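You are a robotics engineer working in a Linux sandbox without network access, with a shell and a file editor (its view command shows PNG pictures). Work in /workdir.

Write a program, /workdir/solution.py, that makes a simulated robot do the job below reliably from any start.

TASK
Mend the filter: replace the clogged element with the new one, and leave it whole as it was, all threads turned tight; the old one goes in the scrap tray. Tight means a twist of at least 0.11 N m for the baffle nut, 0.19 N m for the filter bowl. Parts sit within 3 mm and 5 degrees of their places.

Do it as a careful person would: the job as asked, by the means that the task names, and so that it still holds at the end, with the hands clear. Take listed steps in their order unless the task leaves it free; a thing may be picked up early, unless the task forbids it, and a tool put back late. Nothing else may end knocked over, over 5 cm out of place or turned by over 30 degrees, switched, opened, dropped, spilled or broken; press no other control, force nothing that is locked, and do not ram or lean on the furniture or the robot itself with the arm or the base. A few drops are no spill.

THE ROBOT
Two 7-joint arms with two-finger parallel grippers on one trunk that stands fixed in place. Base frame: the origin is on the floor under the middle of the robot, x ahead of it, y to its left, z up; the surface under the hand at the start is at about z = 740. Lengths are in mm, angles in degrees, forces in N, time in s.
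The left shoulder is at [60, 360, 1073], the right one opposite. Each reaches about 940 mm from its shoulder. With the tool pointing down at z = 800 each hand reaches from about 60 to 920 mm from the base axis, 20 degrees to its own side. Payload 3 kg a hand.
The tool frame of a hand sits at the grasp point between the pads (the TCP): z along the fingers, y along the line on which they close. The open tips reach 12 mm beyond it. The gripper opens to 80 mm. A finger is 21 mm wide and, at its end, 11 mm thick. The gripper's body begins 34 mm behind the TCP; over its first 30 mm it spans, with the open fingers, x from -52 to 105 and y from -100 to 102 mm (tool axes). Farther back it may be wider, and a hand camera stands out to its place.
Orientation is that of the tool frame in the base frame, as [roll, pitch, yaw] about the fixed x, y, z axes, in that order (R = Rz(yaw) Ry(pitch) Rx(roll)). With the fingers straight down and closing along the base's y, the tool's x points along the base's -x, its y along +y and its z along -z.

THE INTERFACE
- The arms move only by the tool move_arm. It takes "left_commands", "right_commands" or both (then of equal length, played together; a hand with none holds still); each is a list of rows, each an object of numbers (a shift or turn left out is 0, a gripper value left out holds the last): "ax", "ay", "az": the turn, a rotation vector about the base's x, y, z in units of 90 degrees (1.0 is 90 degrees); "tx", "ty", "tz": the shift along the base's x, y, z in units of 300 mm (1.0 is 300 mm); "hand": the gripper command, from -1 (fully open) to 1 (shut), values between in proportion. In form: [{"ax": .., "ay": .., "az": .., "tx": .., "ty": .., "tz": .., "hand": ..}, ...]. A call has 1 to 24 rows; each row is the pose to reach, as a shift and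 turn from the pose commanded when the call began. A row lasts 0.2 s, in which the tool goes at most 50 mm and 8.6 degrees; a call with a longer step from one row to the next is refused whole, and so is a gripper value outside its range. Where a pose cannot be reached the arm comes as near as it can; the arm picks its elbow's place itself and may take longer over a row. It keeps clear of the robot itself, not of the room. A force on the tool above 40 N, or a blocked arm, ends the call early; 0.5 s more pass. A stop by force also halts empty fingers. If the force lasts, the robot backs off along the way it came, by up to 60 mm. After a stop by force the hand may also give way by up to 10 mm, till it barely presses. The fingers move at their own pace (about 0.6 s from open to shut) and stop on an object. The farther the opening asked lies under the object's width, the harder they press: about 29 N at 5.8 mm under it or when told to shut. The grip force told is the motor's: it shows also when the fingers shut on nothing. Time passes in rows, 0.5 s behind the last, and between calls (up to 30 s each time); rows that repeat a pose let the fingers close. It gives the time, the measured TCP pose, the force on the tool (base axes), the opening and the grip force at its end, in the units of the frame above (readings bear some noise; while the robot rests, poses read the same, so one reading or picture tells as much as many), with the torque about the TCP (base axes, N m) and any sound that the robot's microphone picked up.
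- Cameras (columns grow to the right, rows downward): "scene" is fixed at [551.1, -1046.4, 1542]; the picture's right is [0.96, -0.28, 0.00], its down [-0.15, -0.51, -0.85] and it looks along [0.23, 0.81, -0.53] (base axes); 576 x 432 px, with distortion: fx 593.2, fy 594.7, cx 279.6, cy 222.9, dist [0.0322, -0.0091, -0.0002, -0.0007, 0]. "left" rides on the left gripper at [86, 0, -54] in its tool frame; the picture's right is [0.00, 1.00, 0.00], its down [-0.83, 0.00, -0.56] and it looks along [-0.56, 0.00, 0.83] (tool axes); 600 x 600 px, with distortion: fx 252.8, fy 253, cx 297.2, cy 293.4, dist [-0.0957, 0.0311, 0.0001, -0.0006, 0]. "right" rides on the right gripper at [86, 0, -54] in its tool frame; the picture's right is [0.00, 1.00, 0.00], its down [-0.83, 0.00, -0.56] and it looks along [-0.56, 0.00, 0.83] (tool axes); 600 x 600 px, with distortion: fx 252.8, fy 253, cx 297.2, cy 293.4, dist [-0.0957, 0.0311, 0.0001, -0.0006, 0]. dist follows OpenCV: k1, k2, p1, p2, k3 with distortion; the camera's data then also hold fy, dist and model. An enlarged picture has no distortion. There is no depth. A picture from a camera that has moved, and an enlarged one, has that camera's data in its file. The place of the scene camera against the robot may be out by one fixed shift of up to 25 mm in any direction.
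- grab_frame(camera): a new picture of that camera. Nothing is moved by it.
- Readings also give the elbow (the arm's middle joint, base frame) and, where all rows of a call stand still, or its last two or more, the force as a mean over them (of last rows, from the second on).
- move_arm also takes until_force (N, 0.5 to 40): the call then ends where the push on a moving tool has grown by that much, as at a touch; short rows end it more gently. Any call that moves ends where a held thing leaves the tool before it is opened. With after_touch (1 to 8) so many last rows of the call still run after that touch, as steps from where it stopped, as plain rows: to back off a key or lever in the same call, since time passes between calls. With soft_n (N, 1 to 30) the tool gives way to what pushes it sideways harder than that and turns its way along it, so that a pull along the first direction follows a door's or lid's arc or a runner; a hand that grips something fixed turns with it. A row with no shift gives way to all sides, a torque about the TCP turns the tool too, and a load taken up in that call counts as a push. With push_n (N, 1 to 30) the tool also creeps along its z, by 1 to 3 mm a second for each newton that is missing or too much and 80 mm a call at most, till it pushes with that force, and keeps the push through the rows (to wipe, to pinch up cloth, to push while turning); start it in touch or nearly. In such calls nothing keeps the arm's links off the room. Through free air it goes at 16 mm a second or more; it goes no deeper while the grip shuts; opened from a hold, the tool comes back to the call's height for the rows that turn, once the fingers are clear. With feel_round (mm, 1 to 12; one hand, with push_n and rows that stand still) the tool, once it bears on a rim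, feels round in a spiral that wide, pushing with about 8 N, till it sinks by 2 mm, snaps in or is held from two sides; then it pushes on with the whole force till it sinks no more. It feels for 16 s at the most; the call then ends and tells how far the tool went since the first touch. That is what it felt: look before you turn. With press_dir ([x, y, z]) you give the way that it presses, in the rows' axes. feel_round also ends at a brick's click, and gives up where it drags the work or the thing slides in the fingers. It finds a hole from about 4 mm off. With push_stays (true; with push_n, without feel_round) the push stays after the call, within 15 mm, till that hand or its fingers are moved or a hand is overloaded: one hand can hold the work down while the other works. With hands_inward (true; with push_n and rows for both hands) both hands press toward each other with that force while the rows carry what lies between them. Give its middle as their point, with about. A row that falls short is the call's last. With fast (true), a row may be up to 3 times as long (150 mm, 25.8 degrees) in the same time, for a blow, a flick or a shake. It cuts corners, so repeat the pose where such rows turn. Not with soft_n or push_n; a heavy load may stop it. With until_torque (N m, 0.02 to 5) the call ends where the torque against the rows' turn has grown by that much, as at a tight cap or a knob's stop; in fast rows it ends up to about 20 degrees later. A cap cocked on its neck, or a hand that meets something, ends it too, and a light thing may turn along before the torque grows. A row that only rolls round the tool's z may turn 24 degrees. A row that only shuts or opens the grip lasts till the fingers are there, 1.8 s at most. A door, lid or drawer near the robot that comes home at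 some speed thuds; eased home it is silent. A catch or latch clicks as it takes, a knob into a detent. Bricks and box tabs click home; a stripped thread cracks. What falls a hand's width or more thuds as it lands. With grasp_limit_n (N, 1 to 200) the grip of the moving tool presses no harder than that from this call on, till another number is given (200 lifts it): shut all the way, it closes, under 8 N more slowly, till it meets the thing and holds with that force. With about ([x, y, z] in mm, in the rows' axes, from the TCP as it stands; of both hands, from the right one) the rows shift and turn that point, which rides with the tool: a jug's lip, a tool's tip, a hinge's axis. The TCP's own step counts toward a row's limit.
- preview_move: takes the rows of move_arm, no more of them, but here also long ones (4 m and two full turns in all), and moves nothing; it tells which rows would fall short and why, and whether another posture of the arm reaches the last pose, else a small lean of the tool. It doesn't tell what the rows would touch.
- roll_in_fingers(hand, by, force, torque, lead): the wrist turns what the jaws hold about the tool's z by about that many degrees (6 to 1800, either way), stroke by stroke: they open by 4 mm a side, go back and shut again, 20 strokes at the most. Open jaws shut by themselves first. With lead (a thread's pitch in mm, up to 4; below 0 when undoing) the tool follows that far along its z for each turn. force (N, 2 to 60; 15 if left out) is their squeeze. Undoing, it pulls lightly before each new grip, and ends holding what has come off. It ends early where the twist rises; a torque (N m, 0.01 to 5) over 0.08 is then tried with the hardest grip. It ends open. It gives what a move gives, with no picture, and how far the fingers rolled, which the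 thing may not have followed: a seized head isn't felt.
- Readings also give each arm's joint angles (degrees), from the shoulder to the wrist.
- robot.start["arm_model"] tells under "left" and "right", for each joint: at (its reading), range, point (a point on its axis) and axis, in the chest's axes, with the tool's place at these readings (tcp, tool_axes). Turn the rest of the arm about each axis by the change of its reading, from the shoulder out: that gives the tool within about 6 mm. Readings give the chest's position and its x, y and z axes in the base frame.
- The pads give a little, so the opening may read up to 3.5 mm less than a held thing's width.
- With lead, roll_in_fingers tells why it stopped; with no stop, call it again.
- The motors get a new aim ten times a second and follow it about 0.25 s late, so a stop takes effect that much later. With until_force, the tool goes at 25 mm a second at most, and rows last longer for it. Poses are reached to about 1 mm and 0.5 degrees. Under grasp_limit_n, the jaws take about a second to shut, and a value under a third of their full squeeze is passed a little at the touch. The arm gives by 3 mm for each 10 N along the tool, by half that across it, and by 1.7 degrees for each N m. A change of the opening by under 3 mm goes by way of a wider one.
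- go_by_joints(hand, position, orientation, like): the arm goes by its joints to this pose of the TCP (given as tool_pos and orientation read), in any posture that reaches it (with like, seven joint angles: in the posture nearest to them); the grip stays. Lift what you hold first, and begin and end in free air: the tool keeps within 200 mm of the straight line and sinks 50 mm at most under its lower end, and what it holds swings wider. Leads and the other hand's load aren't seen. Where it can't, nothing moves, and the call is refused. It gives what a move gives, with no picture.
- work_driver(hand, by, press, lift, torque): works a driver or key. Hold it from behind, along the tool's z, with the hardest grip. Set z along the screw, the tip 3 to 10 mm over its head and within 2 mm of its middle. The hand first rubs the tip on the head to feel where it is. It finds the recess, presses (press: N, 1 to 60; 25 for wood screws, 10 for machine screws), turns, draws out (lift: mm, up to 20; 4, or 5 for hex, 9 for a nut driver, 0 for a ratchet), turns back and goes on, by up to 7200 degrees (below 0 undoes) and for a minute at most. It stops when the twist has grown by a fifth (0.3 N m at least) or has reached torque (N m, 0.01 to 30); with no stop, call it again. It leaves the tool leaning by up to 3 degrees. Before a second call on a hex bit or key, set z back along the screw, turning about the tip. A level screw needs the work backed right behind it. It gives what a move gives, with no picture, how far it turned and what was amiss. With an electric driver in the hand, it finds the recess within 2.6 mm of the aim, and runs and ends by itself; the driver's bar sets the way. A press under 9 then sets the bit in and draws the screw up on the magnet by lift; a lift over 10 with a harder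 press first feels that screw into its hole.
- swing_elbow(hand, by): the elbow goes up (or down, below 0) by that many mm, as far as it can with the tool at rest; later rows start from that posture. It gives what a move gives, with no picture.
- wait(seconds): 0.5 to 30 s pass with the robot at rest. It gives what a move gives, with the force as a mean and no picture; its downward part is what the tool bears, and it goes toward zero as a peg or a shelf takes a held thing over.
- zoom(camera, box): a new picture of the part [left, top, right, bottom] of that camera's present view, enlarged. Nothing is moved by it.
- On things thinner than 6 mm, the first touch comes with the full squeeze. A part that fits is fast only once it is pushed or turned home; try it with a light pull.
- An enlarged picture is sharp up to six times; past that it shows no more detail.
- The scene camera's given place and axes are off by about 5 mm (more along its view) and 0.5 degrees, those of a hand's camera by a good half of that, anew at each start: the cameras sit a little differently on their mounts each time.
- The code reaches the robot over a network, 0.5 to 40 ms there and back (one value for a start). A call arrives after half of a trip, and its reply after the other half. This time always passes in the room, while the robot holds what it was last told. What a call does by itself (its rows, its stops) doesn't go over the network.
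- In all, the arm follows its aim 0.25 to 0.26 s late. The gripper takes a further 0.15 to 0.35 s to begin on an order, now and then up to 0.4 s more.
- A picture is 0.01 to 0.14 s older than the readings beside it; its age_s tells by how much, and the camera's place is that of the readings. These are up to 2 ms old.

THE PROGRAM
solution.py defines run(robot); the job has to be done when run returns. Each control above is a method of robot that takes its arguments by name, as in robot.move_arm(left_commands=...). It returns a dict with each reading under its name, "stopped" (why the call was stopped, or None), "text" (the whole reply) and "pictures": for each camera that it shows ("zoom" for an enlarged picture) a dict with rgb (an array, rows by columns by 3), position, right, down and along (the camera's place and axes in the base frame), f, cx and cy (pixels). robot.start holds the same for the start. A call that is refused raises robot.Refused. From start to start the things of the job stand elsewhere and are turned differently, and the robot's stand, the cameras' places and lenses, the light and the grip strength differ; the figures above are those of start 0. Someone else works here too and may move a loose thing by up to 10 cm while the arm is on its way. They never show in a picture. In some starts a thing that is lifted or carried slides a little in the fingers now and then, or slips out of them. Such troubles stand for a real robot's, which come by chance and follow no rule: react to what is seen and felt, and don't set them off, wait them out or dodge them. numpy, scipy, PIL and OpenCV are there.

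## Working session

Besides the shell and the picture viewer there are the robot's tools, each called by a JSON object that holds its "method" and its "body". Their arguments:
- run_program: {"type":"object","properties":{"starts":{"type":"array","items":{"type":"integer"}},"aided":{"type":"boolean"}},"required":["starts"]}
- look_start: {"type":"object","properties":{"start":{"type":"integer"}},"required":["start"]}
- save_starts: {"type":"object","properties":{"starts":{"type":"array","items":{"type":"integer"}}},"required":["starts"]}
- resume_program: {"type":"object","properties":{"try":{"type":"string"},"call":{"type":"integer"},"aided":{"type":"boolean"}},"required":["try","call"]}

Start 0 reads:
time_s: 0.0
left_tool_pos: [603.5, 220.8, 1163.1]
left_orientation: [-180.0, 0.0, -180.0]
left_wrist_force: [0.2, 0.5, 0.1]
left_wrist_torque: [0.05, 0.01, 0.01]
left_finger_gap: 80.1
left_gripper_force: 0.1
left_joint angles: [7.0, -0.3, 7.4, 105.3, 0.0, 75.0, 14.3]
left_elbow: [138.3, 338.7, 1389.8]
right_tool_pos: [537.8, -282.5, 1122.9]
right_orientation: [-180.0, 0.0, -180.0]
right_wrist_force: [-0.3, 0.7, 0.0]
right_wrist_torque: [0.01, -0.03, 0.03]
right_finger_gap: 79.8
right_gripper_force: 0.0
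right_joint angles: [4.5, -13.0, 4.4, 125.3, 1.1, 67.7, 8.4]
right_elbow: [66.2, -353.6, 1398.9]
chest position: [0.1, -0.0, 1073.1]
chest axes: [[1.0, 0.0, 0.0], [0.0, 1.0, 0.0], [0.0, 0.0, 1.0]]
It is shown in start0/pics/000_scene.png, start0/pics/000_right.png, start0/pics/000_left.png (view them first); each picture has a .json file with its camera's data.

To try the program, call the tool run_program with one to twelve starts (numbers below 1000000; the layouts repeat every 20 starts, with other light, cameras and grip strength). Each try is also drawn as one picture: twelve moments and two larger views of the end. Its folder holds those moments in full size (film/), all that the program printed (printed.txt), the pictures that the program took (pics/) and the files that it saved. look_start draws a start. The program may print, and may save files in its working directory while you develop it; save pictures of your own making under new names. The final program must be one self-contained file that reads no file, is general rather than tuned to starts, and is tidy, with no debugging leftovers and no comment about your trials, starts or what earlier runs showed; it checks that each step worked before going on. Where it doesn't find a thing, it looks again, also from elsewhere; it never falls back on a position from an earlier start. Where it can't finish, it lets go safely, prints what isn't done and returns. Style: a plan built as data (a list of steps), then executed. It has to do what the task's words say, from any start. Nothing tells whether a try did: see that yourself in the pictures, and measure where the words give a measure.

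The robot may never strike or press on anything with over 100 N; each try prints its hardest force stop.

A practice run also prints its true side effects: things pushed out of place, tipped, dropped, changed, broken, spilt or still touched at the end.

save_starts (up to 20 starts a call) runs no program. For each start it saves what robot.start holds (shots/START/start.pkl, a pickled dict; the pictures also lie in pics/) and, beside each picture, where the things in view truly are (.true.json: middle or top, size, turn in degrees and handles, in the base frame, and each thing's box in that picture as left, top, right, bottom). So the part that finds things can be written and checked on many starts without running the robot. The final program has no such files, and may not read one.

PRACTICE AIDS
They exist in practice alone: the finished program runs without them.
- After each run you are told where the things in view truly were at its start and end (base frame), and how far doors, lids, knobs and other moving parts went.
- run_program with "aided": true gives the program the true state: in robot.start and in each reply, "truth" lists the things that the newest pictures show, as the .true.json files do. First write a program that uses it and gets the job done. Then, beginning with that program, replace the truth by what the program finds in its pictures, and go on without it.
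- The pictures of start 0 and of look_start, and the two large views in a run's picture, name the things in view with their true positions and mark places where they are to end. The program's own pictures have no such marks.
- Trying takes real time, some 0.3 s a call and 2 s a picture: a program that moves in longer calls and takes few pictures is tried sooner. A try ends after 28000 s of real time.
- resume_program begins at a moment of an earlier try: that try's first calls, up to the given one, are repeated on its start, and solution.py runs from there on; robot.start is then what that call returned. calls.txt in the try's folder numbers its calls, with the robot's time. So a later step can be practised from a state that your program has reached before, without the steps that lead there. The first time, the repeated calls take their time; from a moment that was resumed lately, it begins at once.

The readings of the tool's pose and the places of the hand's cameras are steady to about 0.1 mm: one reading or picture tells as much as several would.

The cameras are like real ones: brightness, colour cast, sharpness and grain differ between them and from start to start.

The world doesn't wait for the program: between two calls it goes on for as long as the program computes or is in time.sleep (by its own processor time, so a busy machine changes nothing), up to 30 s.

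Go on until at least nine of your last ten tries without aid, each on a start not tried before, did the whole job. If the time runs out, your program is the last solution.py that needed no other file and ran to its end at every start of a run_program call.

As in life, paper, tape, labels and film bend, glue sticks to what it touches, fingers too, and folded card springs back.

```bash
cd /workdir; ls -laR . | head -50; for f in start0/pics/*.json; do echo $f; cat $f; echo; done; nproc; free -g; python3 -c "import cv2, scipy, numpy; print(cv2.__version__, scipy.__version__, numpy.__version__)"; pip list 2>/dev/null
```

```text
.:
total 16
drwxr-xr-x  4 agent agent 4096 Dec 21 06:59 .
drwxr-xr-x 22 root  root  4096 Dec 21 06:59 ..
drwxr-xr-x  2 agent agent 4096 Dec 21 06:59 pics
drwxr-xr-x  3 agent agent 4096 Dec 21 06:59 start0

./pics:
total 8
drwxr-xr-x 2 agent agent 4096 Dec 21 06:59 .
drwxr-xr-x 4 agent agent 4096 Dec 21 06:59 ..

./start0:
total 12
drwxr-xr-x 3 agent agent 4096 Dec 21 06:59 .
drwxr-xr-x 4 agent agent 4096 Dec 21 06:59 ..
drwxr-xr-x 2 agent agent 4096 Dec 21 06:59 pics

./start0/pics:
total 1072
drwxr-xr-x 2 agent agent   4096 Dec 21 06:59 .
drwxr-xr-x 3 agent agent   4096 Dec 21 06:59 ..
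-rw-r--r-- 1 agent agent    272 Jan  1  1970 000_left.json
-rw-r--r-- 1 agent agent 366569 Jan  1  1970 000_left.png
-rw-r--r-- 1 agent agent    275 Jan  1  1970 000_right.json
-rw-r--r-- 1 agent agent 374804 Jan  1  1970 000_right.png
-rw-r--r-- 1 agent agent    276 Jan  1  1970 000_scene.json
-rw-r--r-- 1 agent agent 328219 Jan  1  1970 000_scene.png
start0/pics/000_left.json
{"position": [517.3, 220.1, 1217.9], "right": [-0.0001, 1.0, -0.0004], "down": [0.8265, 0.0003, 0.563], "along": [0.563, -0.0003, -0.8265], "f": 252.8, "cx": 297.2, "cy": 293.4, "fy": 253.0, "dist": [-0.0957, 0.0311, 0.0001, -0.0006, 0], "model": "radial", "age_s": 0.024}
start0/pics/000_right.json
{"position": [451.4, -283.2, 1177.6], "right": [-0.0002, 1.0, -0.0006], "down": [0.8266, 0.0005, 0.5628], "along": [0.5628, -0.0004, -0.8266], "f": 252.8, "cx": 297.2, "cy": 293.4, "fy": 253.0, "dist": [-0.0957, 0.0311, 0.0001, -0.0006, 0], "model": "radial", "age_s": 0.037}
start0/pics/000_scene.json
{"position": [551.1, -1046.4, 1542.0], "right": [0.9611, -0.2764, 0.0], "down": [-0.147, -0.5111, -0.8468], "along": [0.234, 0.8139, -0.5318], "f": 593.2, "cx": 279.6, "cy": 222.9, "fy": 594.7, "dist": [0.0322, -0.0091, -0.0002, -0.0007, 0], "model": "radial", "age_s": 0.048}
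2
               total        used        free      shared  buff/cache   available
Mem:               3           0           3           0           0           3
Swap:              0           0           0
4.12.0 1.16.1 2.3.5
```

View /workdir/start0/pics/000_scene.png

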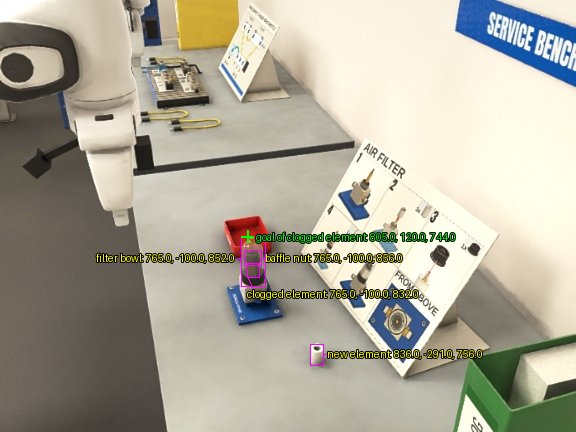

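View /workdir/start0/pics/000_right.png

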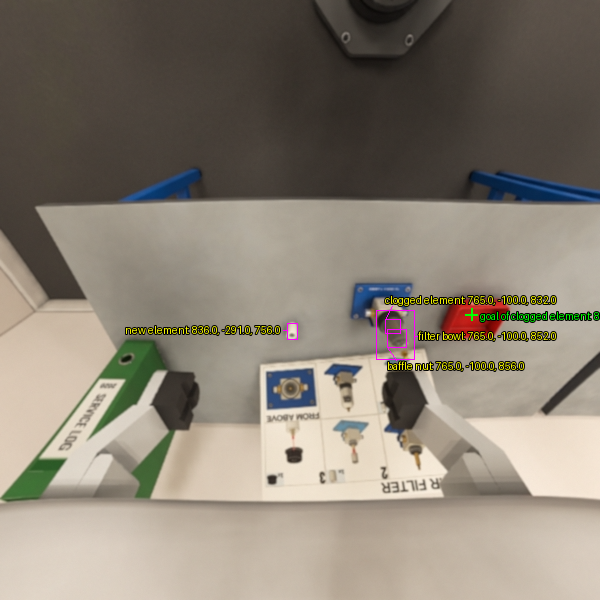

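View /workdir/start0/pics/000_left.png

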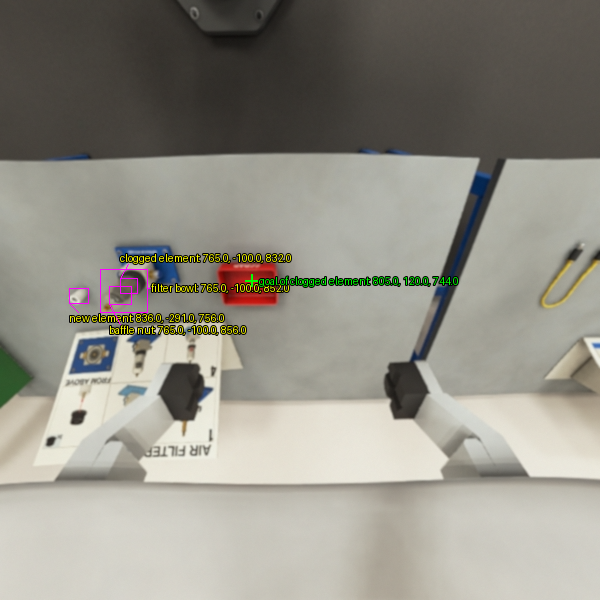

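{"method": "save_starts", "body": {"starts": [0,1,2,3,4,5,6,7,8,9,10,11,12,13,14,15,16,17,18,19]}}

```text
shots/0: start.pkl, pics/000_scene.true.json, pics/000_right.true.json, pics/000_left.true.json
shots/1: start.pkl, pics/000_scene.true.json, pics/000_right.true.json, pics/000_left.true.json
shots/2: start.pkl, pics/000_scene.true.json, pics/000_right.true.json, pics/000_left.true.json
shots/3: start.pkl, pics/000_scene.true.json, pics/000_right.true.json, pics/000_left.true.json
shots/4: start.pkl, pics/000_scene.true.json, pics/000_right.true.json, pics/000_left.true.json
shots/5: start.pkl, pics/000_scene.true.json, pics/000_right.true.json, pics/000_left.true.json
shots/6: start.pkl, pics/000_scene.true.json, pics/000_right.true.json, pics/000_left.true.json
shots/7: start.pkl, pics/000_scene.true.json, pics/000_right.true.json, pics/000_left.true.json
shots/8: start.pkl, pics/000_scene.true.json, pics/000_right.true.json, pics/000_left.true.json
shots/9: start.pkl, pics/000_scene.true.json, pics/000_right.true.json, pics/000_left.true.json
shots/10: start.pkl, pics/000_scene.true.json, pics/000_right.true.json, pics/000_left.true.json
shots/11: start.pkl, pics/000_scene.true.json, pics/000_right.true.json, pics/000_left.true.json
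shots/12: start.pkl, pics/000_scene.true.json, pics/000_right.true.json, pics/000_left.true.json
shots/13: start.pkl, pics/000_scene.true.json, pics/000_right.true.json, pics/000_left.true.json
shots/14: start.pkl, pics/000_scene.true.json, pics/000_right.true.json, pics/000_left.true.json
shots/15: start.pkl, pics/000_scene.true.json, pics/000_right.true.json, pics/000_left.true.json
shots/16: start.pkl, pics/000_scene.true.json, pics/000_right.true.json, pics/000_left.true.json
shots/17: start.pkl, pics/000_scene.true.json, pics/000_right.true.json, pics/000_left.true.json
shots/18: start.pkl, pics/000_scene.true.json, pics/000_right.true.json, pics/000_left.true.json
shots/19: start.pkl, pics/000_scene.true.json, pics/000_right.true.json, pics/000_left.true.json
```

```bash
cd /workdir; cat shots/0/pics/000_scene.true.json; echo; ls shots/0/pics; python3 -c "
import pickle,pprint
d=pickle.load(open('shots/0/start.pkl','rb'))
for k,v in d.items():
    if k=='pictures':
        for c,p in v.items():
            print(c,{a:(b if a!='rgb' else b.shape) for a,b in p.items()})
    else: print(k); pprint.pprint(v,width=200)
"
```

```text
{"time_s": 0.0, "things": [{"name": "new element", "centre": [836.0, -291.0, 756.0], "size": [23.0, 23.0, 32.0], "yaw": 19.0, "tilt": 0, "foot_top_z": [740.0, 772.0], "box": [310, 344, 323, 365]}, {"name": "baffle nut", "centre": [765.0, -100.0, 856.0], "size": [32.0, 32.0, 16.0], "yaw": -90.0, "tilt": 0, "foot_top_z": [848.0, 864.0], "box": [244, 250, 261, 265]}, {"name": "filter bowl", "centre": [765.0, -100.0, 852.0], "size": [47.0, 46.0, 100.0], "yaw": -90.0, "tilt": 0, "foot_top_z": [802.0, 902.0], "box": [241, 236, 265, 286]}, {"name": "clogged element", "centre": [765.0, -100.0, 832.0], "size": [23.0, 23.0, 32.0], "yaw": -90.0, "tilt":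 0, "foot_top_z": [816.0, 848.0], "box": [247, 263, 259, 277]}, {"name": "scrap tray", "top": [805.0, 120.0, 744.0], "size": [108.0, 78.0], "yaw": -90.0}]}
000_left.json
000_left.png
000_left.true.json
000_right.json
000_right.png
000_right.true.json
000_scene.json
000_scene.png
000_scene.true.json
stopped
None
text
('time_s: 0.0\n'
 'left_tool_pos: [603.5, 220.8, 1163.1]\n'
 'left_orientation: [-180.0, 0.0, -180.0]\n'
 'left_wrist_force: [0.2, 0.5, 0.1]\n'
 'left_wrist_torque: [0.05, 0.01, 0.01]\n'
 'left_finger_gap: 80.1\n'
 'left_gripper_force: 0.1\n'
 'left_joint angles: [7.0, -0.3, 7.4, 105.3, 0.0, 75.0, 14.3]\n'
 'left_elbow: [138.3, 338.7, 1389.8]\n'
 'right_tool_pos: [537.8, -282.5, 1122.9]\n'
 'right_orientation: [-180.0, 0.0, -180.0]\n'
 'right_wrist_force: [-0.3, 0.7, 0.0]\n'
 'right_wrist_torque: [0.01, -0.03, 0.03]\n'
 'right_finger_gap: 79.8\n'
 'right_gripper_force: 0.0\n'
 'right_joint angles: [4.5, -13.0, 4.4, 125.3, 1.1, 67.7, 8.4]\n'
 'right_elbow: [66.2, -353.6, 1398.9]\n'
 'chest position: [0.1, -0.0, 1073.1]\n'
 'chest axes: [[1.0, 0.0, 0.0], [0.0, 1.0, 0.0], [0.0, 0.0, 1.0]]')
time_s
0.0
left_tool_pos
[603.5, 220.8, 1163.1]
left_orientation
[-180.0, 0.0, -180.0]
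left_wrist_force
[0.2, 0.5, 0.1]
left_wrist_torque
[0.05, 0.01, 0.01]
left_finger_gap
80.1
left_gripper_force
0.1
left_joint angles
[7.0, -0.3, 7.4, 105.3, 0.0, 75.0, 14.3]
left_elbow
[138.3, 338.7, 1389.8]
right_tool_pos
[537.8, -282.5, 1122.9]
right_orientation
[-180.0, 0.0, -180.0]
right_wrist_force
[-0.3, 0.7, 0.0]
right_wrist_torque
[0.01, -0.03, 0.03]
right_finger_gap
79.8
right_gripper_force
0.0
right_joint angles
[4.5, -13.0, 4.4, 125.3, 1.1, 67.7, 8.4]
right_elbow
[66.2, -353.6, 1398.9]
chest position
[0.1, -0.0, 1073.1]
chest axes
[[1.0, 0.0, 0.0], [0.0, 1.0, 0.0], [0.0, 0.0, 1.0]]
scene {'position': array([  551.1, -1046.4,  1542. ]), 'right': array([ 0.9611, -0.2764,  0.    ]), 'down': array([-0.147 , -0.5111, -0.8468]), 'along': array([ 0.234 ,  0.8139, -0.5318]), 'f': 593.2, 'cx': 279.6, 'cy': 222.9, 'fy': 594.7, 'dist': array([ 0.0322, -0.0091, -0.0002, -0.0007,  0.    ]), 'model': 'radial', 'age_s': 0.048, 'rgb': (432, 576, 3)}
right {'position': array([ 451.4, -283.2, 1177.6]), 'right': array([-2.e-04,  1.e+00, -6.e-04]), 'down': array([8.266e-01, 5.000e-04, 5.628e-01]), 'along': array([ 5.628e-01, -4.000e-04, -8.266e-01]), 'f': 252.8, 'cx': 297.2, 'cy': 293.4, 'fy': 253.0, 'dist': array([-0.0957,  0.0311,  0.0001, -0.0006,  0.    ]), 'model': 'radial', 'age_s': 0.037, 'rgb': (600, 600, 3)}
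left {'position': array([ 517.3,  220.1, 1217.9]), 'right': array([-1.e-04,  1.e+00, -4.e-04]), 'down': array([8.265e-01, 3.000e-04, 5.630e-01]), 'along': array([ 5.630e-01, -3.000e-04, -8.265e-01]), 'f': 252.8, 'cx': 297.2, 'cy': 293.4, 'fy': 253.0, 'dist': array([-0.0957,  0.0311,  0.0001, -0.0006,  0.    ]), 'model': 'radial', 'age_s': 0.024, 'rgb': (600, 600, 3)}
arm_model
{'left': {'at': [6.97, -0.32, 7.36, 105.27, 0.04, 75.05, 14.32],
          'axis': [[0.0, 0.0, -1.0], [0.1214, 0.9926, 0.0], [0.0056, -0.0007, -1.0], [0.2476, 0.9689, 0.0007], [-0.9361, 0.239, 0.258], [0.2474, 0.9689, 0.0], [-0.0001, 0.0, 1.0]],
          'point': [[60.0, 360.0, 0.0], [60.0, 360.0, 0.0], [58.2, 360.2, 316.0], [138.2, 339.8, 316.5], [518.2, 242.7, 297.1], [518.2, 242.7, 297.1], [603.5, 220.9, 190.1]],
          'range': [[-164.0, 164.0], [-99.0, 99.0], [-164.0, 164.0], [6.0, 174.0], [-164.0, 164.0], [-33.0, 179.0], [-209.0, 119.0]],
          'slides': [False, False, False, False, False, False, False],
          'tcp': [603.5, 220.9, 90.1],
          'tool_axes': [[-1.0, 0.0, -0.0001], [0.0, 1.0, 0.0], [0.0001, 0.0, -1.0]]},
 'right': {'at': [4.5, -13.01, 4.39, 125.28, 1.07, 67.69, 8.37],
           'axis': [[0.0, 0.0, 1.0], [-0.0784, 0.9969, 0.0], [-0.2244, -0.0176, 0.9743], [-0.1525, 0.9882, -0.0172], [0.9153, 0.1346, -0.3796], [-0.1455, 0.9894, 0.0], [0.0, 0.0, -1.0]],
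           'point': [[60.0, -360.0, 0.0], [60.0, -360.0, 0.0], [-10.9, -365.6, 307.9], [68.5, -353.0, 326.4], [450.7, -295.2, 256.9], [450.7, -295.2, 256.9], [537.8, -282.4, 149.9]],
           'range': [[-164.0, 164.0], [-99.0, 99.0], [-164.0, 164.0], [6.0, 174.0], [-164.0, 164.0], [-33.0, 179.0], [-209.0, 119.0]],
           'slides': [False, False, False, False, False, False, False],
           'tcp': [537.8, -282.4, 49.9],
           'tool_axes': [[-1.0, 0.0, 0.0], [0.0, 1.0, 0.0], [0.0, 0.0, -1.0]]}}
```

```bash
cd /workdir; python3 -c "
import pickle,json,numpy as np
from PIL import Image
for s in range(20):
    d=pickle.load(open(f'shots/{s}/start.pkl','rb'))
    T={}
    for c in ['scene','left','right']:
        for t in json.load(open(f'shots/{s}/pics/000_{c}.true.json'))['things']:
            T[t['name']]=t
    print(s,'L',d['left_tool_pos'],'R',d['right_tool_pos'],d['right_orientation'],d['chest position'], 'cam',d['pictures']['scene']['position'])
    for n,t in T.items(): print('     ',n,t.get('centre',t.get('top')),t['size'],t['yaw'],t.get('foot_top_z'))
for c in ['scene','left','right']:
    ims=[pickle.load(open(f'shots/{s}/start.pkl','rb'))['pictures'][c]['rgb'] for s in range(20)]
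    for k in range(2):
        sub=ims[k*10:k*10+10]+[np.zeros_like(ims[0])]*2
        Image.fromarray(np.vstack([np.hstack(sub[i*4:i*4+4]) for i in range(3)])).save(f'pics/all_{c}_{k}.png')
"
```

```text
0 L [603.5, 220.8, 1163.1] R [537.8, -282.5, 1122.9] [-180.0, 0.0, -180.0] [0.1, -0.0, 1073.1] cam [  551.1 -1046.4  1542. ]
      new element [836.0, -291.0, 756.0] [23.0, 23.0, 32.0] 19.0 [740.0, 772.0]
      baffle nut [765.0, -100.0, 856.0] [32.0, 32.0, 16.0] -90.0 [848.0, 864.0]
      filter bowl [765.0, -100.0, 852.0] [47.0, 46.0, 100.0] -90.0 [802.0, 902.0]
      clogged element [765.0, -100.0, 832.0] [23.0, 23.0, 32.0] -90.0 [816.0, 848.0]
      scrap tray [805.0, 120.0, 744.0] [108.0, 78.0] -90.0 None
1 L [333.1, 41.9, 1171.9] R [456.5, -307.4, 1178.3] [180.0, 0.0, 180.0] [-0.1, -0.1, 1073.0] cam [ -10.7  627.9 1561.9]
      new element [847.0, -281.0, 756.0] [23.0, 23.0, 32.0] -88.0 [740.0, 772.0]
      baffle nut [765.0, -250.0, 856.0] [32.0, 32.0, 16.0] -90.0 [848.0, 864.0]
      filter bowl [765.0, -250.0, 852.0] [47.0, 46.0, 100.0] -90.0 [802.0, 902.0]
      clogged element [765.0, -250.0, 832.0] [23.0, 23.0, 32.0] -90.0 [816.0, 848.0]
      scrap tray [805.0, -30.0, 744.0] [108.0, 78.0] -90.0 None
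2 L [482.5, 269.4, 1151.9] R [502.3, -188.8, 1081.5] [180.0, 0.0, 180.0] [-0.0, 0.1, 1072.9] cam [ 713.6 -641.9 1493.5]
      new element [818.0, -172.0, 756.0] [23.0, 23.0, 32.0] -26.0 [740.0, 772.0]
      baffle nut [765.0, 0.0, 856.0] [32.0, 32.0, 16.0] -90.0 [848.0, 864.0]
      filter bowl [765.0, 0.0, 852.0] [47.0, 46.0, 100.0] -90.0 [802.0, 902.0]
      clogged element [765.0, 0.0, 832.0] [23.0, 23.0, 32.0] -90.0 [816.0, 848.0]
      scrap tray [805.0, 220.0, 744.0] [108.0, 78.0] -90.0 None
3 L [405.1, 67.0, 1095.5] R [547.0, -414.4, 1110.1] [180.0, 0.0, -180.0] [0.0, -0.1, 1072.9] cam [ 334.3  800.6 1548.1]
      new element [767.0, -306.0, 756.0] [23.0, 23.0, 32.0] -76.0 [740.0, 772.0]
      baffle nut [765.0, -150.0, 856.0] [32.0, 32.0, 16.0] -90.0 [848.0, 864.0]
      filter bowl [765.0, -150.0, 852.0] [47.0, 46.0, 100.0] -90.0 [802.0, 902.0]
      clogged element [765.0, -150.0, 832.0] [23.0, 23.0, 32.0] -90.0 [816.0, 848.0]
      scrap tray [805.0, 70.0, 744.0] [108.0, 78.0] -90.0 None
4 L [547.7, 229.4, 1097.5] R [652.1, -230.9, 1088.5] [180.0, 0.0, 180.0] [0.1, 0.0, 1072.8] cam [  800.7 -1020.9  1536. ]
      new element [795.0, -237.0, 756.0] [23.0, 23.0, 32.0] -141.0 [740.0, 772.0]
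      baffle nut [765.0, 50.0, 856.0] [32.0, 32.0, 16.0] -90.0 [848.0, 864.0]
      filter bowl [765.0, 50.0, 852.0] [47.0, 46.0, 100.0] -90.0 [802.0, 902.0]
      clogged element [765.0, 50.0, 832.0] [23.0, 23.0, 32.0] -90.0 [816.0, 848.0]
      scrap tray [805.0, 270.0, 757.0] [120.0, 90.0, 35.0] -90.0 [740.0, 775.0]
5 L [506.9, 187.1, 1101.9] R [629.1, -283.7, 1105.9] [180.0, 0.0, 180.0] [-0.2, -0.1, 1073.1] cam [ 628.7 -648.1 1538.3]
      new element [774.0, -250.0, 756.0] [23.0, 23.0, 32.0] -71.0 [740.0, 772.0]
      baffle nut [765.0, -100.0, 856.0] [32.0, 32.0, 16.0] -90.0 [848.0, 864.0]
      filter bowl [765.0, -100.0, 852.0] [47.0, 46.0, 100.0] -90.0 [802.0, 902.0]
      clogged element [765.0, -100.0, 832.0] [23.0, 23.0, 32.0] -90.0 [816.0, 848.0]
      scrap tray [805.0, 120.0, 744.0] [108.0, 78.0] -90.0 None
6 L [621.8, 226.4, 1095.0] R [482.1, -254.5, 1179.7] [180.0, 0.0, -180.0] [0.0, -0.0, 1073.1] cam [ 337.5 1294.7 1828.2]
      new element [731.0, -219.0, 756.0] [23.0, 23.0, 32.0] -64.0 [740.0, 772.0]
      baffle nut [765.0, 0.0, 856.0] [32.0, 32.0, 16.0] -90.0 [848.0, 864.0]
      filter bowl [765.0, 0.0, 852.0] [47.0, 46.0, 100.0] -90.0 [802.0, 902.0]
      clogged element [765.0, 0.0, 832.0] [23.0, 23.0, 32.0] -90.0 [816.0, 848.0]
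      scrap tray [805.0, 220.0, 757.0] [120.0, 90.0, 35.0] -90.0 [740.0, 775.0]
7 L [495.3, 294.9, 1079.8] R [552.7, -240.8, 1119.3] [-180.0, 0.0, 180.0] [0.1, -0.0, 1072.9] cam [ 465.4  506.9 1580.3]
      new element [663.0, 48.0, 756.0] [23.0, 23.0, 32.0] 0.0 [740.0, 772.0]
      baffle nut [765.0, 0.0, 856.0] [32.0, 32.0, 16.0] -90.0 [848.0, 864.0]
      filter bowl [765.0, 0.0, 852.0] [47.0, 46.0, 100.0] -90.0 [802.0, 902.0]
      clogged element [765.0, 0.0, 832.0] [23.0, 23.0, 32.0] -90.0 [816.0, 848.0]
      scrap tray [805.0, 220.0, 744.0] [108.0, 78.0] -90.0 None
8 L [531.1, 213.0, 1083.3] R [666.9, -206.5, 1172.7] [-180.0, 0.0, 180.0] [0.0, -0.1, 1073.0] cam [ 748.4 -680.9 1341.9]
      new element [773.0, -197.0, 756.0] [23.0, 23.0, 32.0] -153.0 [740.0, 772.0]
      baffle nut [765.0, 0.0, 856.0] [32.0, 32.0, 16.0] -90.0 [848.0, 864.0]
      filter bowl [765.0, 0.0, 852.0] [47.0, 46.0, 100.0] -90.0 [802.0, 902.0]
      clogged element [765.0, 0.0, 832.0] [23.0, 23.0, 32.0] -90.0 [816.0, 848.0]
      scrap tray [805.0, 220.0, 757.0] [120.0, 90.0, 35.0] -90.0 [740.0, 775.0]
9 L [676.8, 103.0, 1160.1] R [435.9, -333.4, 1142.9] [180.0, 0.0, 180.0] [0.0, -0.1, 1073.1] cam [ 464.9 -639.2 1517.6]
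      new element [767.0, -259.0, 756.0] [23.0, 23.0, 32.0] -118.0 [740.0, 772.0]
      baffle nut [765.0, -150.0, 856.0] [32.0, 32.0, 16.0] -90.0 [848.0, 864.0]
      filter bowl [765.0, -150.0, 852.0] [47.0, 46.0, 100.0] -90.0 [802.0, 902.0]
      clogged element [765.0, -150.0, 832.0] [23.0, 23.0, 32.0] -90.0 [816.0, 848.0]
      scrap tray [805.0, 70.0, 757.0] [120.0, 90.0, 35.0] -90.0 [740.0, 775.0]
10 L [574.5, 248.3, 1108.0] R [481.2, -281.8, 1176.1] [180.0, 0.0, -180.0] [-0.1, -0.2, 1073.0] cam [ 528.6 -474.5 1636.6]
      new element [834.0, -226.0, 756.0] [23.0, 23.0, 32.0] -20.0 [740.0, 772.0]
      baffle nut [765.0, -50.0, 856.0] [32.0, 32.0, 16.0] -90.0 [848.0, 864.0]
      filter bowl [765.0, -50.0, 852.0] [47.0, 46.0, 100.0] -90.0 [802.0, 902.0]
      clogged element [765.0, -50.0, 832.0] [23.0, 23.0, 32.0] -90.0 [816.0, 848.0]
      scrap tray [805.0, 170.0, 757.0] [120.0, 90.0, 35.0] -90.0 [740.0, 775.0]
11 L [534.7, 194.5, 1116.4] R [636.3, -256.9, 1102.9] [180.0, 0.0, -180.0] [0.1, -0.0, 1072.9] cam [ 486.1  408.7 1589.6]
      new element [725.0, -232.0, 756.0] [23.0, 23.0, 32.0] -131.0 [740.0, 772.0]
      baffle nut [765.0, -50.0, 856.0] [32.0, 32.0, 16.0] -90.0 [848.0, 864.0]
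      filter bowl [765.0, -50.0, 852.0] [47.0, 46.0, 100.0] -90.0 [802.0, 902.0]
      clogged element [765.0, -50.0, 832.0] [23.0, 23.0, 32.0] -90.0 [816.0, 848.0]
      scrap tray [805.0, 170.0, 744.0] [108.0, 78.0] -90.0 None
12 L [558.8, 335.2, 1142.8] R [599.2, -195.0, 1126.6] [-180.0, 0.0, 180.0] [-0.1, 0.1, 1073.0] cam [ 678.3 -496.2 1525.3]
      new element [794.0, -94.0, 756.0] [23.0, 23.0, 32.0] -88.0 [740.0, 772.0]
      baffle nut [765.0, 50.0, 856.0] [32.0, 32.0, 16.0] -90.0 [848.0, 864.0]
      filter bowl [765.0, 50.0, 852.0] [47.0, 46.0, 100.0] -90.0 [802.0, 902.0]
      clogged element [765.0, 50.0, 832.0] [23.0, 23.0, 32.0] -90.0 [816.0, 848.0]
      scrap tray [805.0, 270.0, 744.0] [108.0, 78.0] -90.0 None
13 L [641.3, 211.6, 1137.4] R [590.5, -335.1, 1091.5] [180.0, 0.0, -180.0] [0.1, -0.0, 1072.9] cam [ 488.1 -170.3 1761. ]
      new element [708.0, -184.0, 756.0] [23.0, 23.0, 32.0] 170.0 [740.0, 772.0]
      baffle nut [765.0, -150.0, 856.0] [32.0, 32.0, 16.0] -90.0 [848.0, 864.0]
      filter bowl [765.0, -150.0, 852.0] [47.0, 46.0, 100.0] -90.0 [802.0, 902.0]
      clogged element [765.0, -150.0, 832.0] [23.0, 23.0, 32.0] -90.0 [816.0, 848.0]
      scrap tray [805.0, 70.0, 757.0] [120.0, 90.0, 35.0] -90.0 [740.0, 775.0]
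14 L [642.0, 142.2, 1174.4] R [445.7, -297.4, 1102.1] [-180.0, 0.0, -180.0] [0.1, -0.3, 1072.9] cam [ 737.  -706.5 1487.3]
      new element [804.0, -278.0, 756.0] [23.0, 23.0, 32.0] 44.0 [740.0, 772.0]
      baffle nut [765.0, -100.0, 856.0] [32.0, 32.0, 16.0] -90.0 [848.0, 864.0]
      filter bowl [765.0, -100.0, 852.0] [47.0, 46.0, 100.0] -90.0 [802.0, 902.0]
      clogged element [765.0, -100.0, 832.0] [23.0, 23.0, 32.0] -90.0 [816.0, 848.0]
      scrap tray [805.0, 120.0, 744.0] [108.0, 78.0] -90.0 None
15 L [497.8, 170.8, 1132.6] R [570.6, -255.4, 1122.4] [-180.0, 0.0, -180.0] [-0.0, -0.0, 1073.1] cam [ 579.7 -902.8 1694. ]
      new element [847.0, -242.0, 756.0] [23.0, 23.0, 32.0] 175.0 [740.0, 772.0]
      baffle nut [765.0, -50.0, 856.0] [32.0, 32.0, 16.0] -90.0 [848.0, 864.0]
      filter bowl [765.0, -50.0, 852.0] [47.0, 46.0, 100.0] -90.0 [802.0, 902.0]
      clogged element [765.0, -50.0, 832.0] [23.0, 23.0, 32.0] -90.0 [816.0, 848.0]
      scrap tray [805.0, 170.0, 744.0] [108.0, 78.0] -90.0 None
16 L [606.8, 240.9, 1101.7] R [530.9, -316.5, 1127.1] [-180.0, 0.0, 180.0] [0.0, -0.1, 1073.2] cam [ 521.3  -12.2 1746.4]
      new element [666.0, -261.0, 756.0] [23.0, 23.0, 32.0] -17.0 [740.0, 772.0]
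      baffle nut [765.0, -100.0, 856.0] [32.0, 32.0, 16.0] -90.0 [848.0, 864.0]
      filter bowl [765.0, -100.0, 852.0] [47.0, 46.0, 100.0] -90.0 [802.0, 902.0]
      clogged element [765.0, -100.0, 832.0] [23.0, 23.0, 32.0] -90.0 [816.0, 848.0]
      scrap tray [805.0, 120.0, 757.0] [120.0, 90.0, 35.0] -90.0 [740.0, 775.0]
17 L [613.7, 273.4, 1092.8] R [520.1, -208.1, 1084.5] [-180.0, 0.0, -180.0] [-0.0, -0.0, 1073.2] cam [ 754.8  756.5 1378.3]
      new element [758.0, -33.0, 756.0] [23.0, 23.0, 32.0] 99.0 [740.0, 772.0]
      baffle nut [765.0, 50.0, 856.0] [32.0, 32.0, 16.0] -90.0 [848.0, 864.0]
      filter bowl [765.0, 50.0, 852.0] [47.0, 46.0, 100.0] -90.0 [802.0, 902.0]
      clogged element [765.0, 50.0, 832.0] [23.0, 23.0, 32.0] -90.0 [816.0, 848.0]
      scrap tray [805.0, 270.0, 757.0] [120.0, 90.0, 35.0] -90.0 [740.0, 775.0]
18 L [565.9, 193.9, 1108.5] R [566.3, -327.9, 1132.9] [-180.0, 0.0, 180.0] [0.0, 0.2, 1072.9] cam [ 646.9 -633.6 1570.2]
      new element [709.0, 2.0, 756.0] [23.0, 23.0, 32.0] 62.0 [740.0, 772.0]
      baffle nut [765.0, -100.0, 856.0] [32.0, 32.0, 16.0] -90.0 [848.0, 864.0]
      filter bowl [765.0, -100.0, 852.0] [47.0, 46.0, 100.0] -90.0 [802.0, 902.0]
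      clogged element [765.0, -100.0, 832.0] [23.0, 23.0, 32.0] -90.0 [816.0, 848.0]
      scrap tray [805.0, 120.0, 757.0] [120.0, 90.0, 35.0] -90.0 [740.0, 775.0]
19 L [490.1, 217.0, 1134.0] R [578.1, -280.3, 1145.0] [-180.0, 0.0, -180.0] [-0.0, -0.1, 1072.9] cam [ 668.1  652.8 1379.9]
      new element [668.0, -285.0, 756.0] [23.0, 23.0, 32.0] -174.0 [740.0, 772.0]
      baffle nut [765.0, -50.0, 856.0] [32.0, 32.0, 16.0] -90.0 [848.0, 864.0]
      filter bowl [765.0, -50.0, 852.0] [47.0, 46.0, 100.0] -90.0 [802.0, 902.0]
      clogged element [765.0, -50.0, 832.0] [23.0, 23.0, 32.0] -90.0 [816.0, 848.0]
      scrap tray [805.0, 170.0, 744.0] [108.0, 78.0] -90.0 None
```

View /workdir/pics/all_scene_0.png

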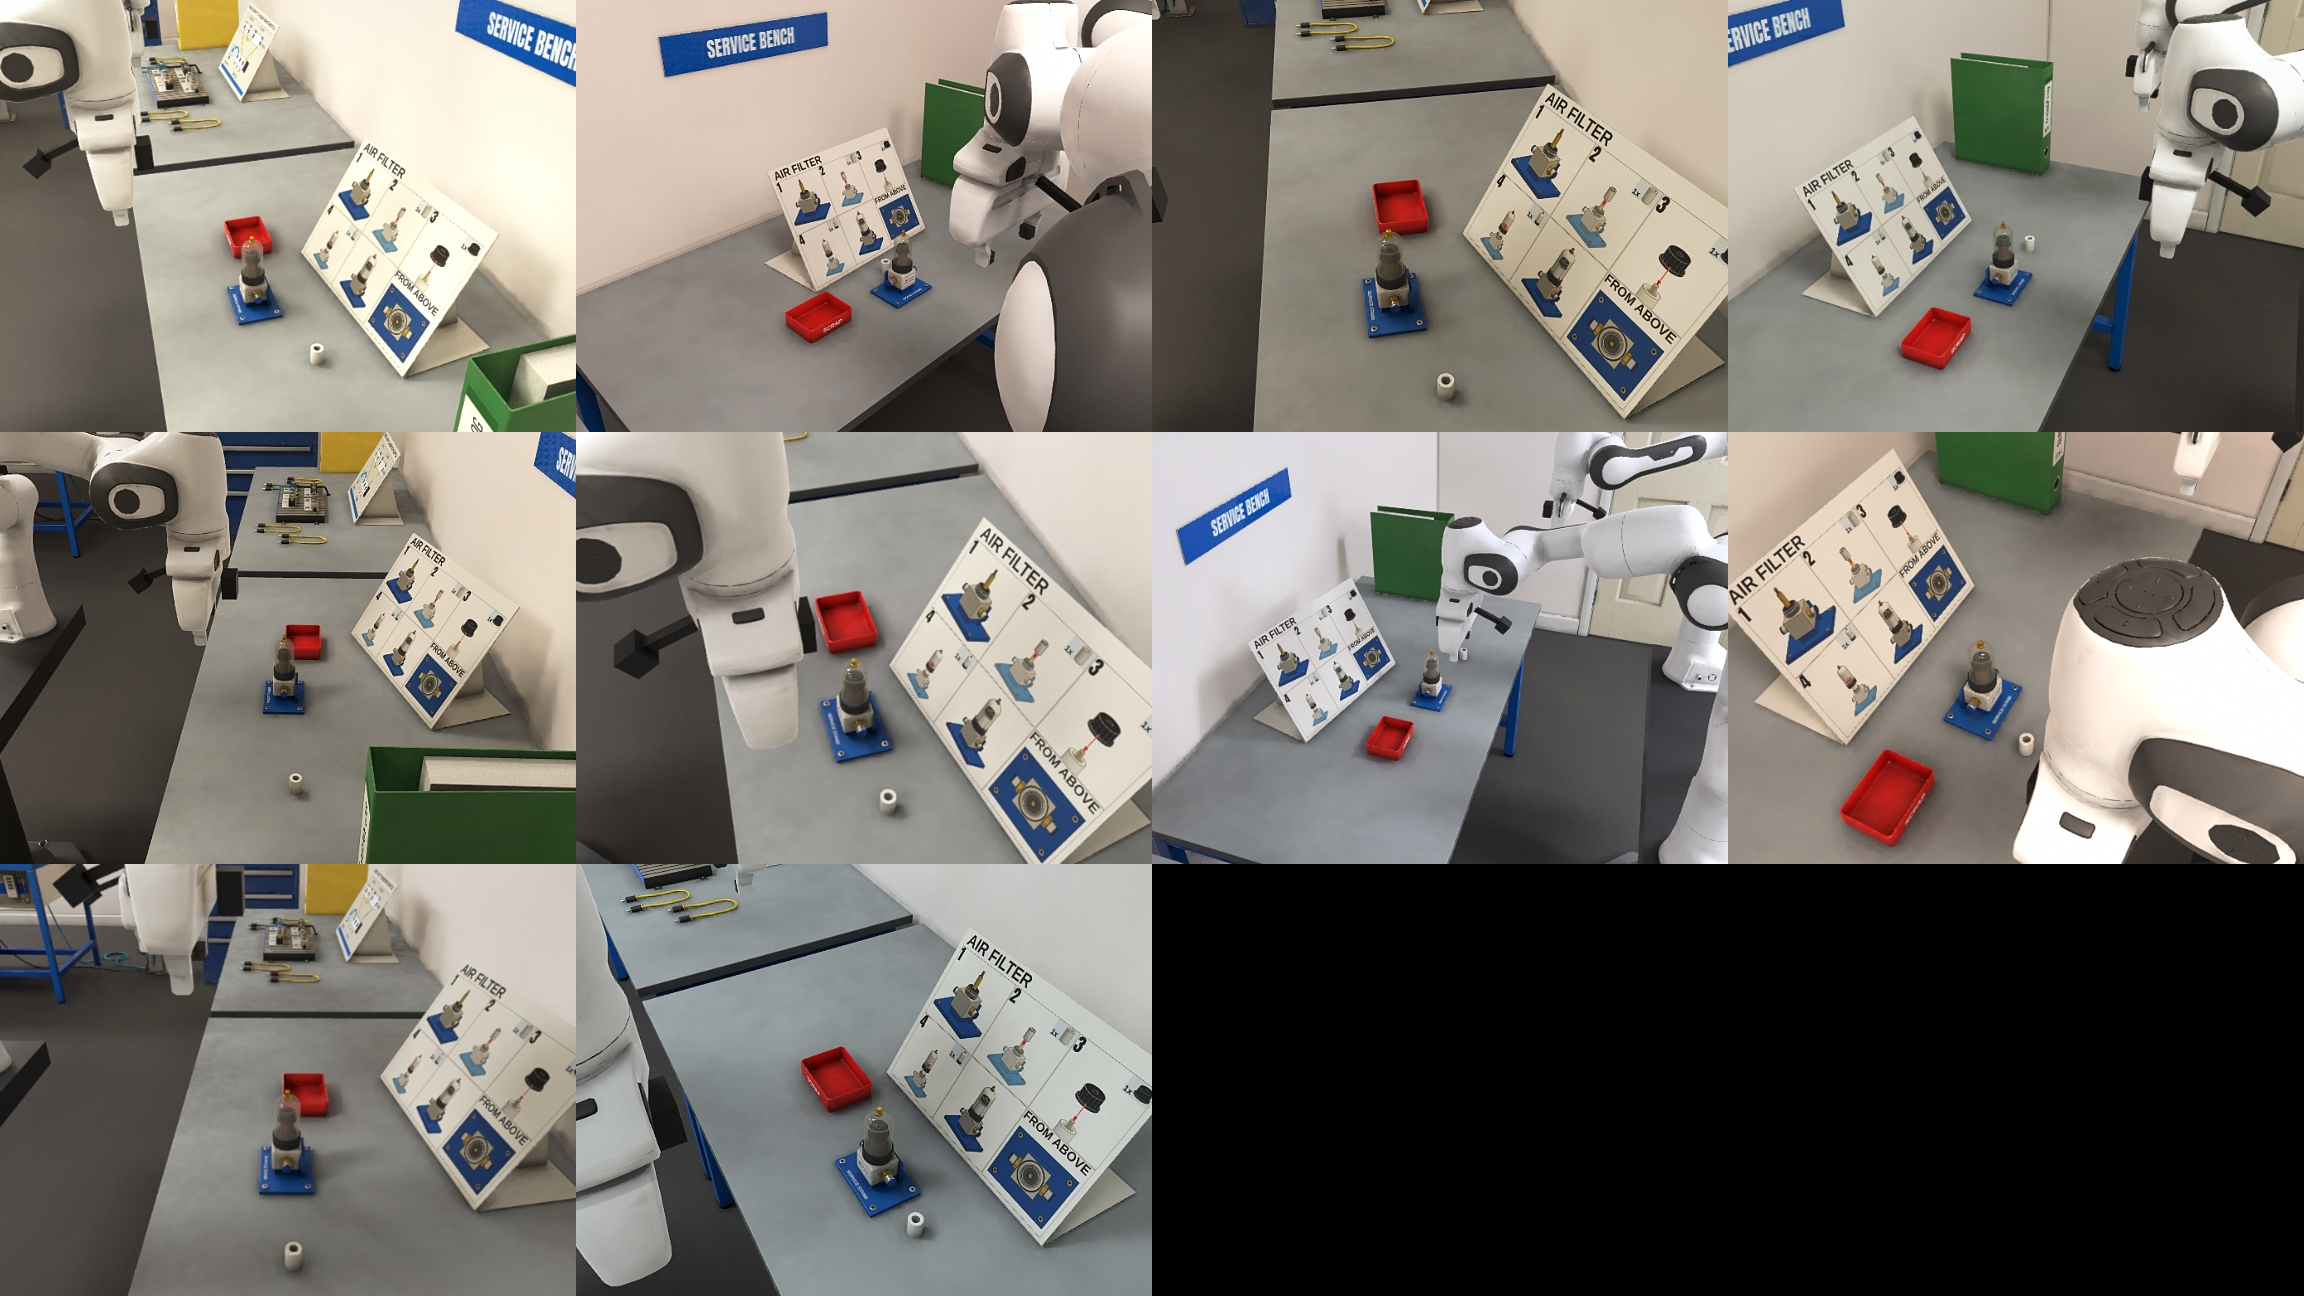

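View /workdir/pics/all_scene_1.png

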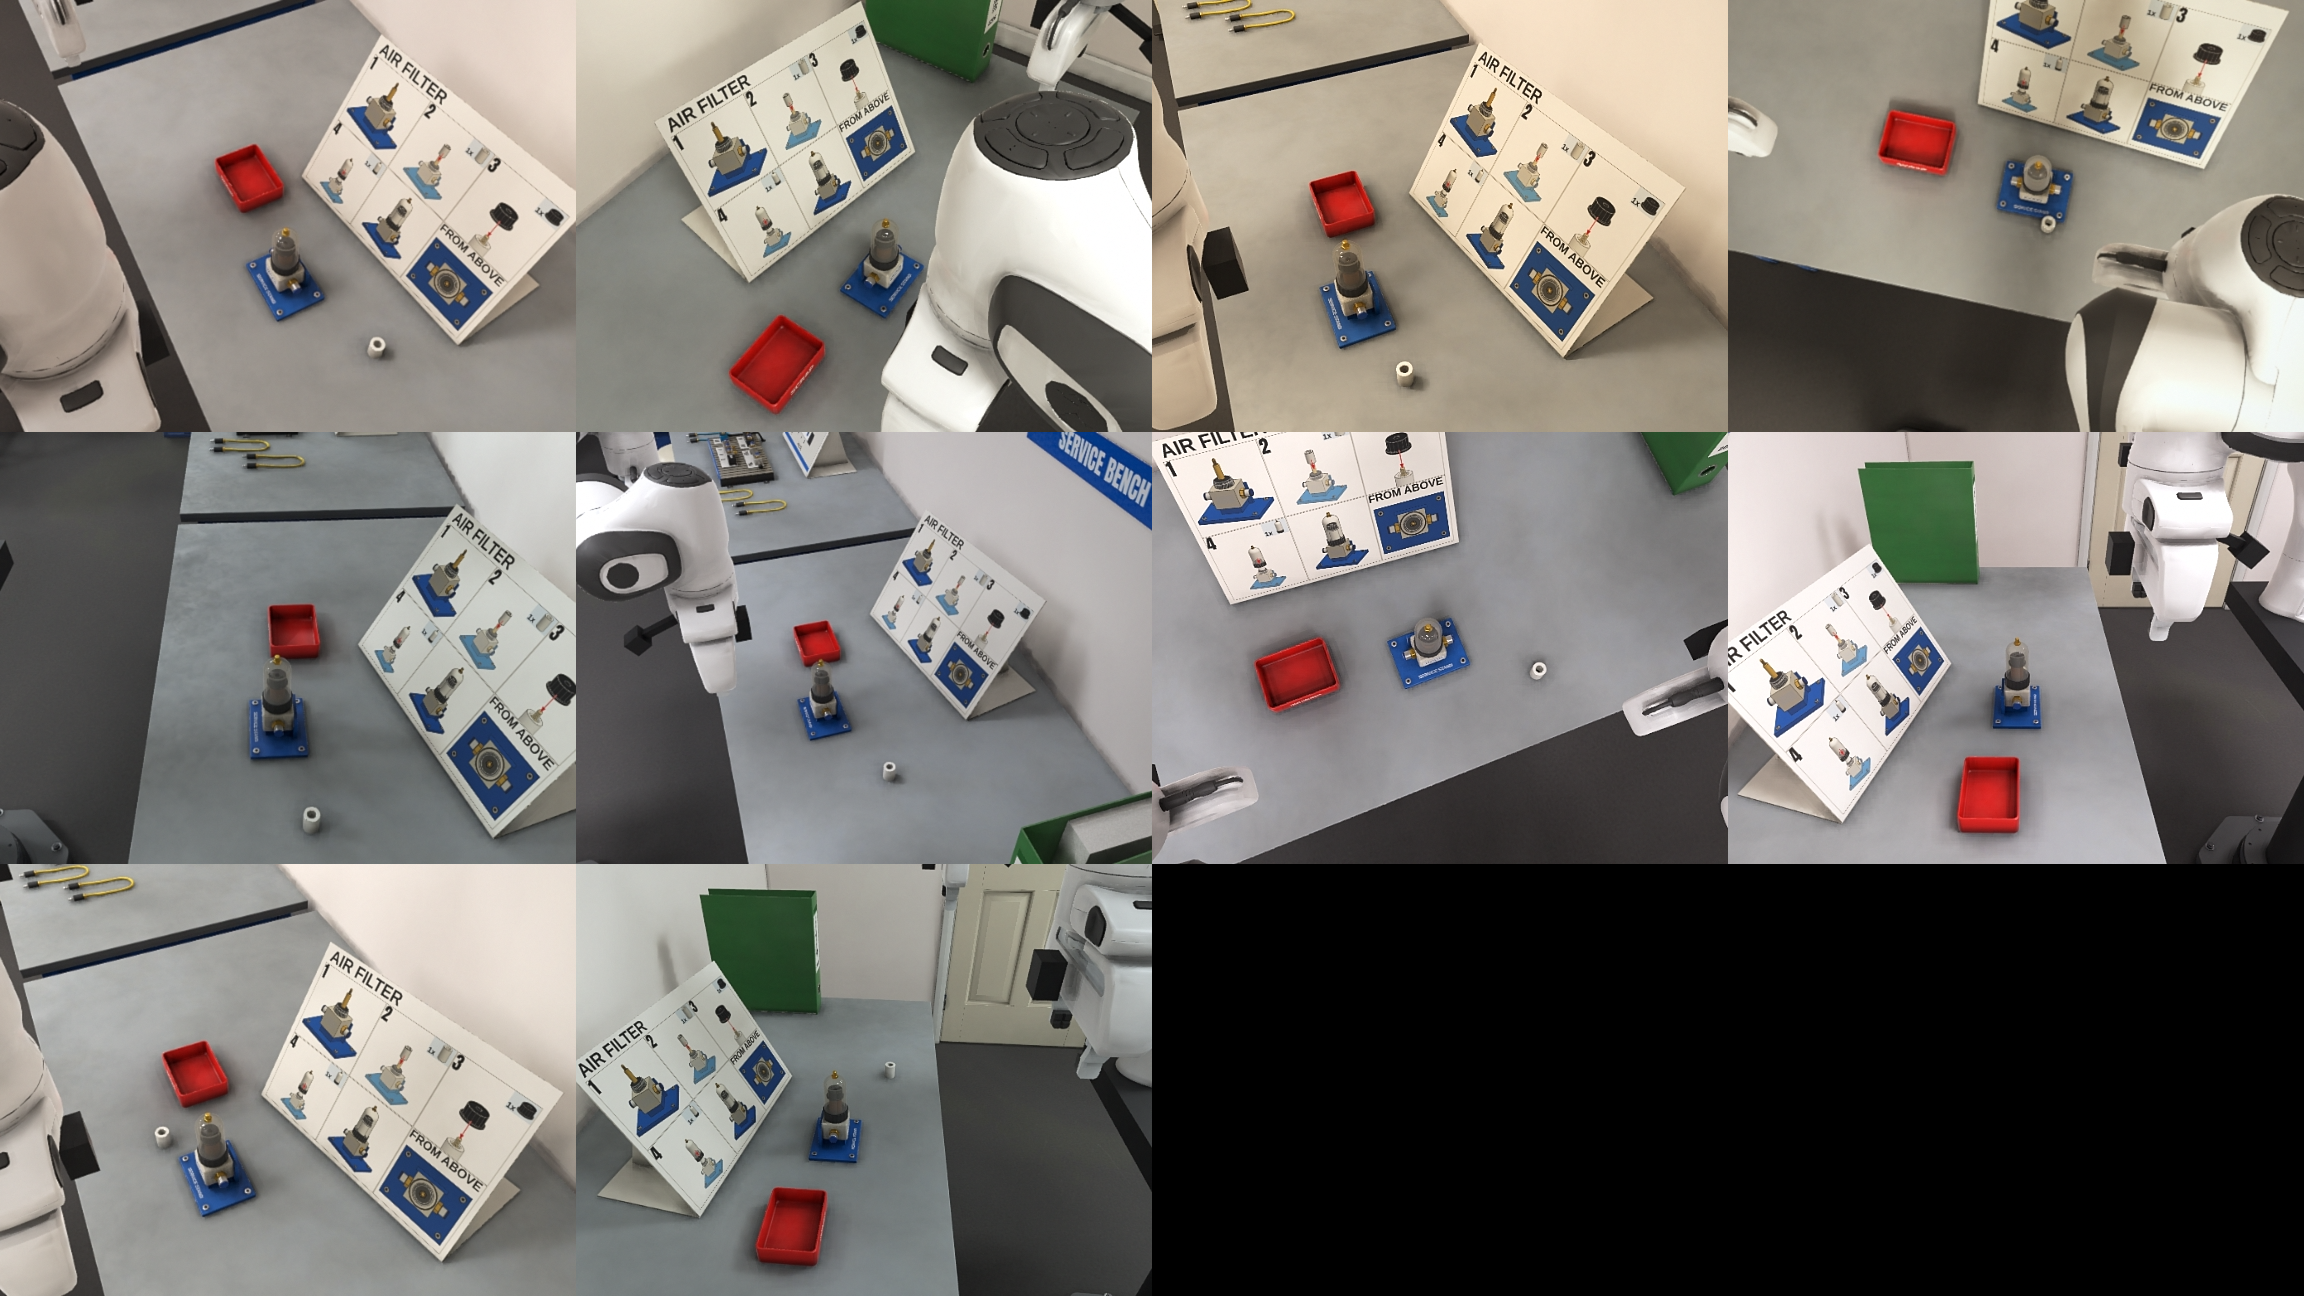

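```bash
cd /workdir; cat > solution.py <<'EOF'
import numpy as np
from PIL import Image
def px(p, X):
    d=np.array(X)-p['position']
    return p['cx']+p['f']*d@p['right']/(d@p['along']), p['cy']+p['f']*d@p['down']/(d@p['along'])
def run(robot):
    p=robot.start['pictures']['scene']
    T={t['name']:t for t in robot.start['truth']} if isinstance(robot.start['truth'],list) else None
    print(robot.start['truth'])
    c=T['filter bowl']['centre']
    u,v=px(p,[c[0],c[1],820])
    r=robot.zoom(camera='scene',box=[int(u-65),int(v-65),int(u+65),int(v+65)])
    print(r['text'], {k:(v if k!='rgb' else v.shape) for k,v in r['pictures']['zoom'].items()})
    r=robot.zoom(camera='scene',box=[300,70,576,346])
    r=robot.zoom(camera='scene',box=[310,80,460,230])
    r=robot.zoom(camera='scene',box=[426,160,576,310])
    r=robot.zoom(camera='scene',box=[300,190,450,340])
    r=robot.zoom(camera='scene',box=[400,280,550,430])
EOF
```

```text
(no output)
```

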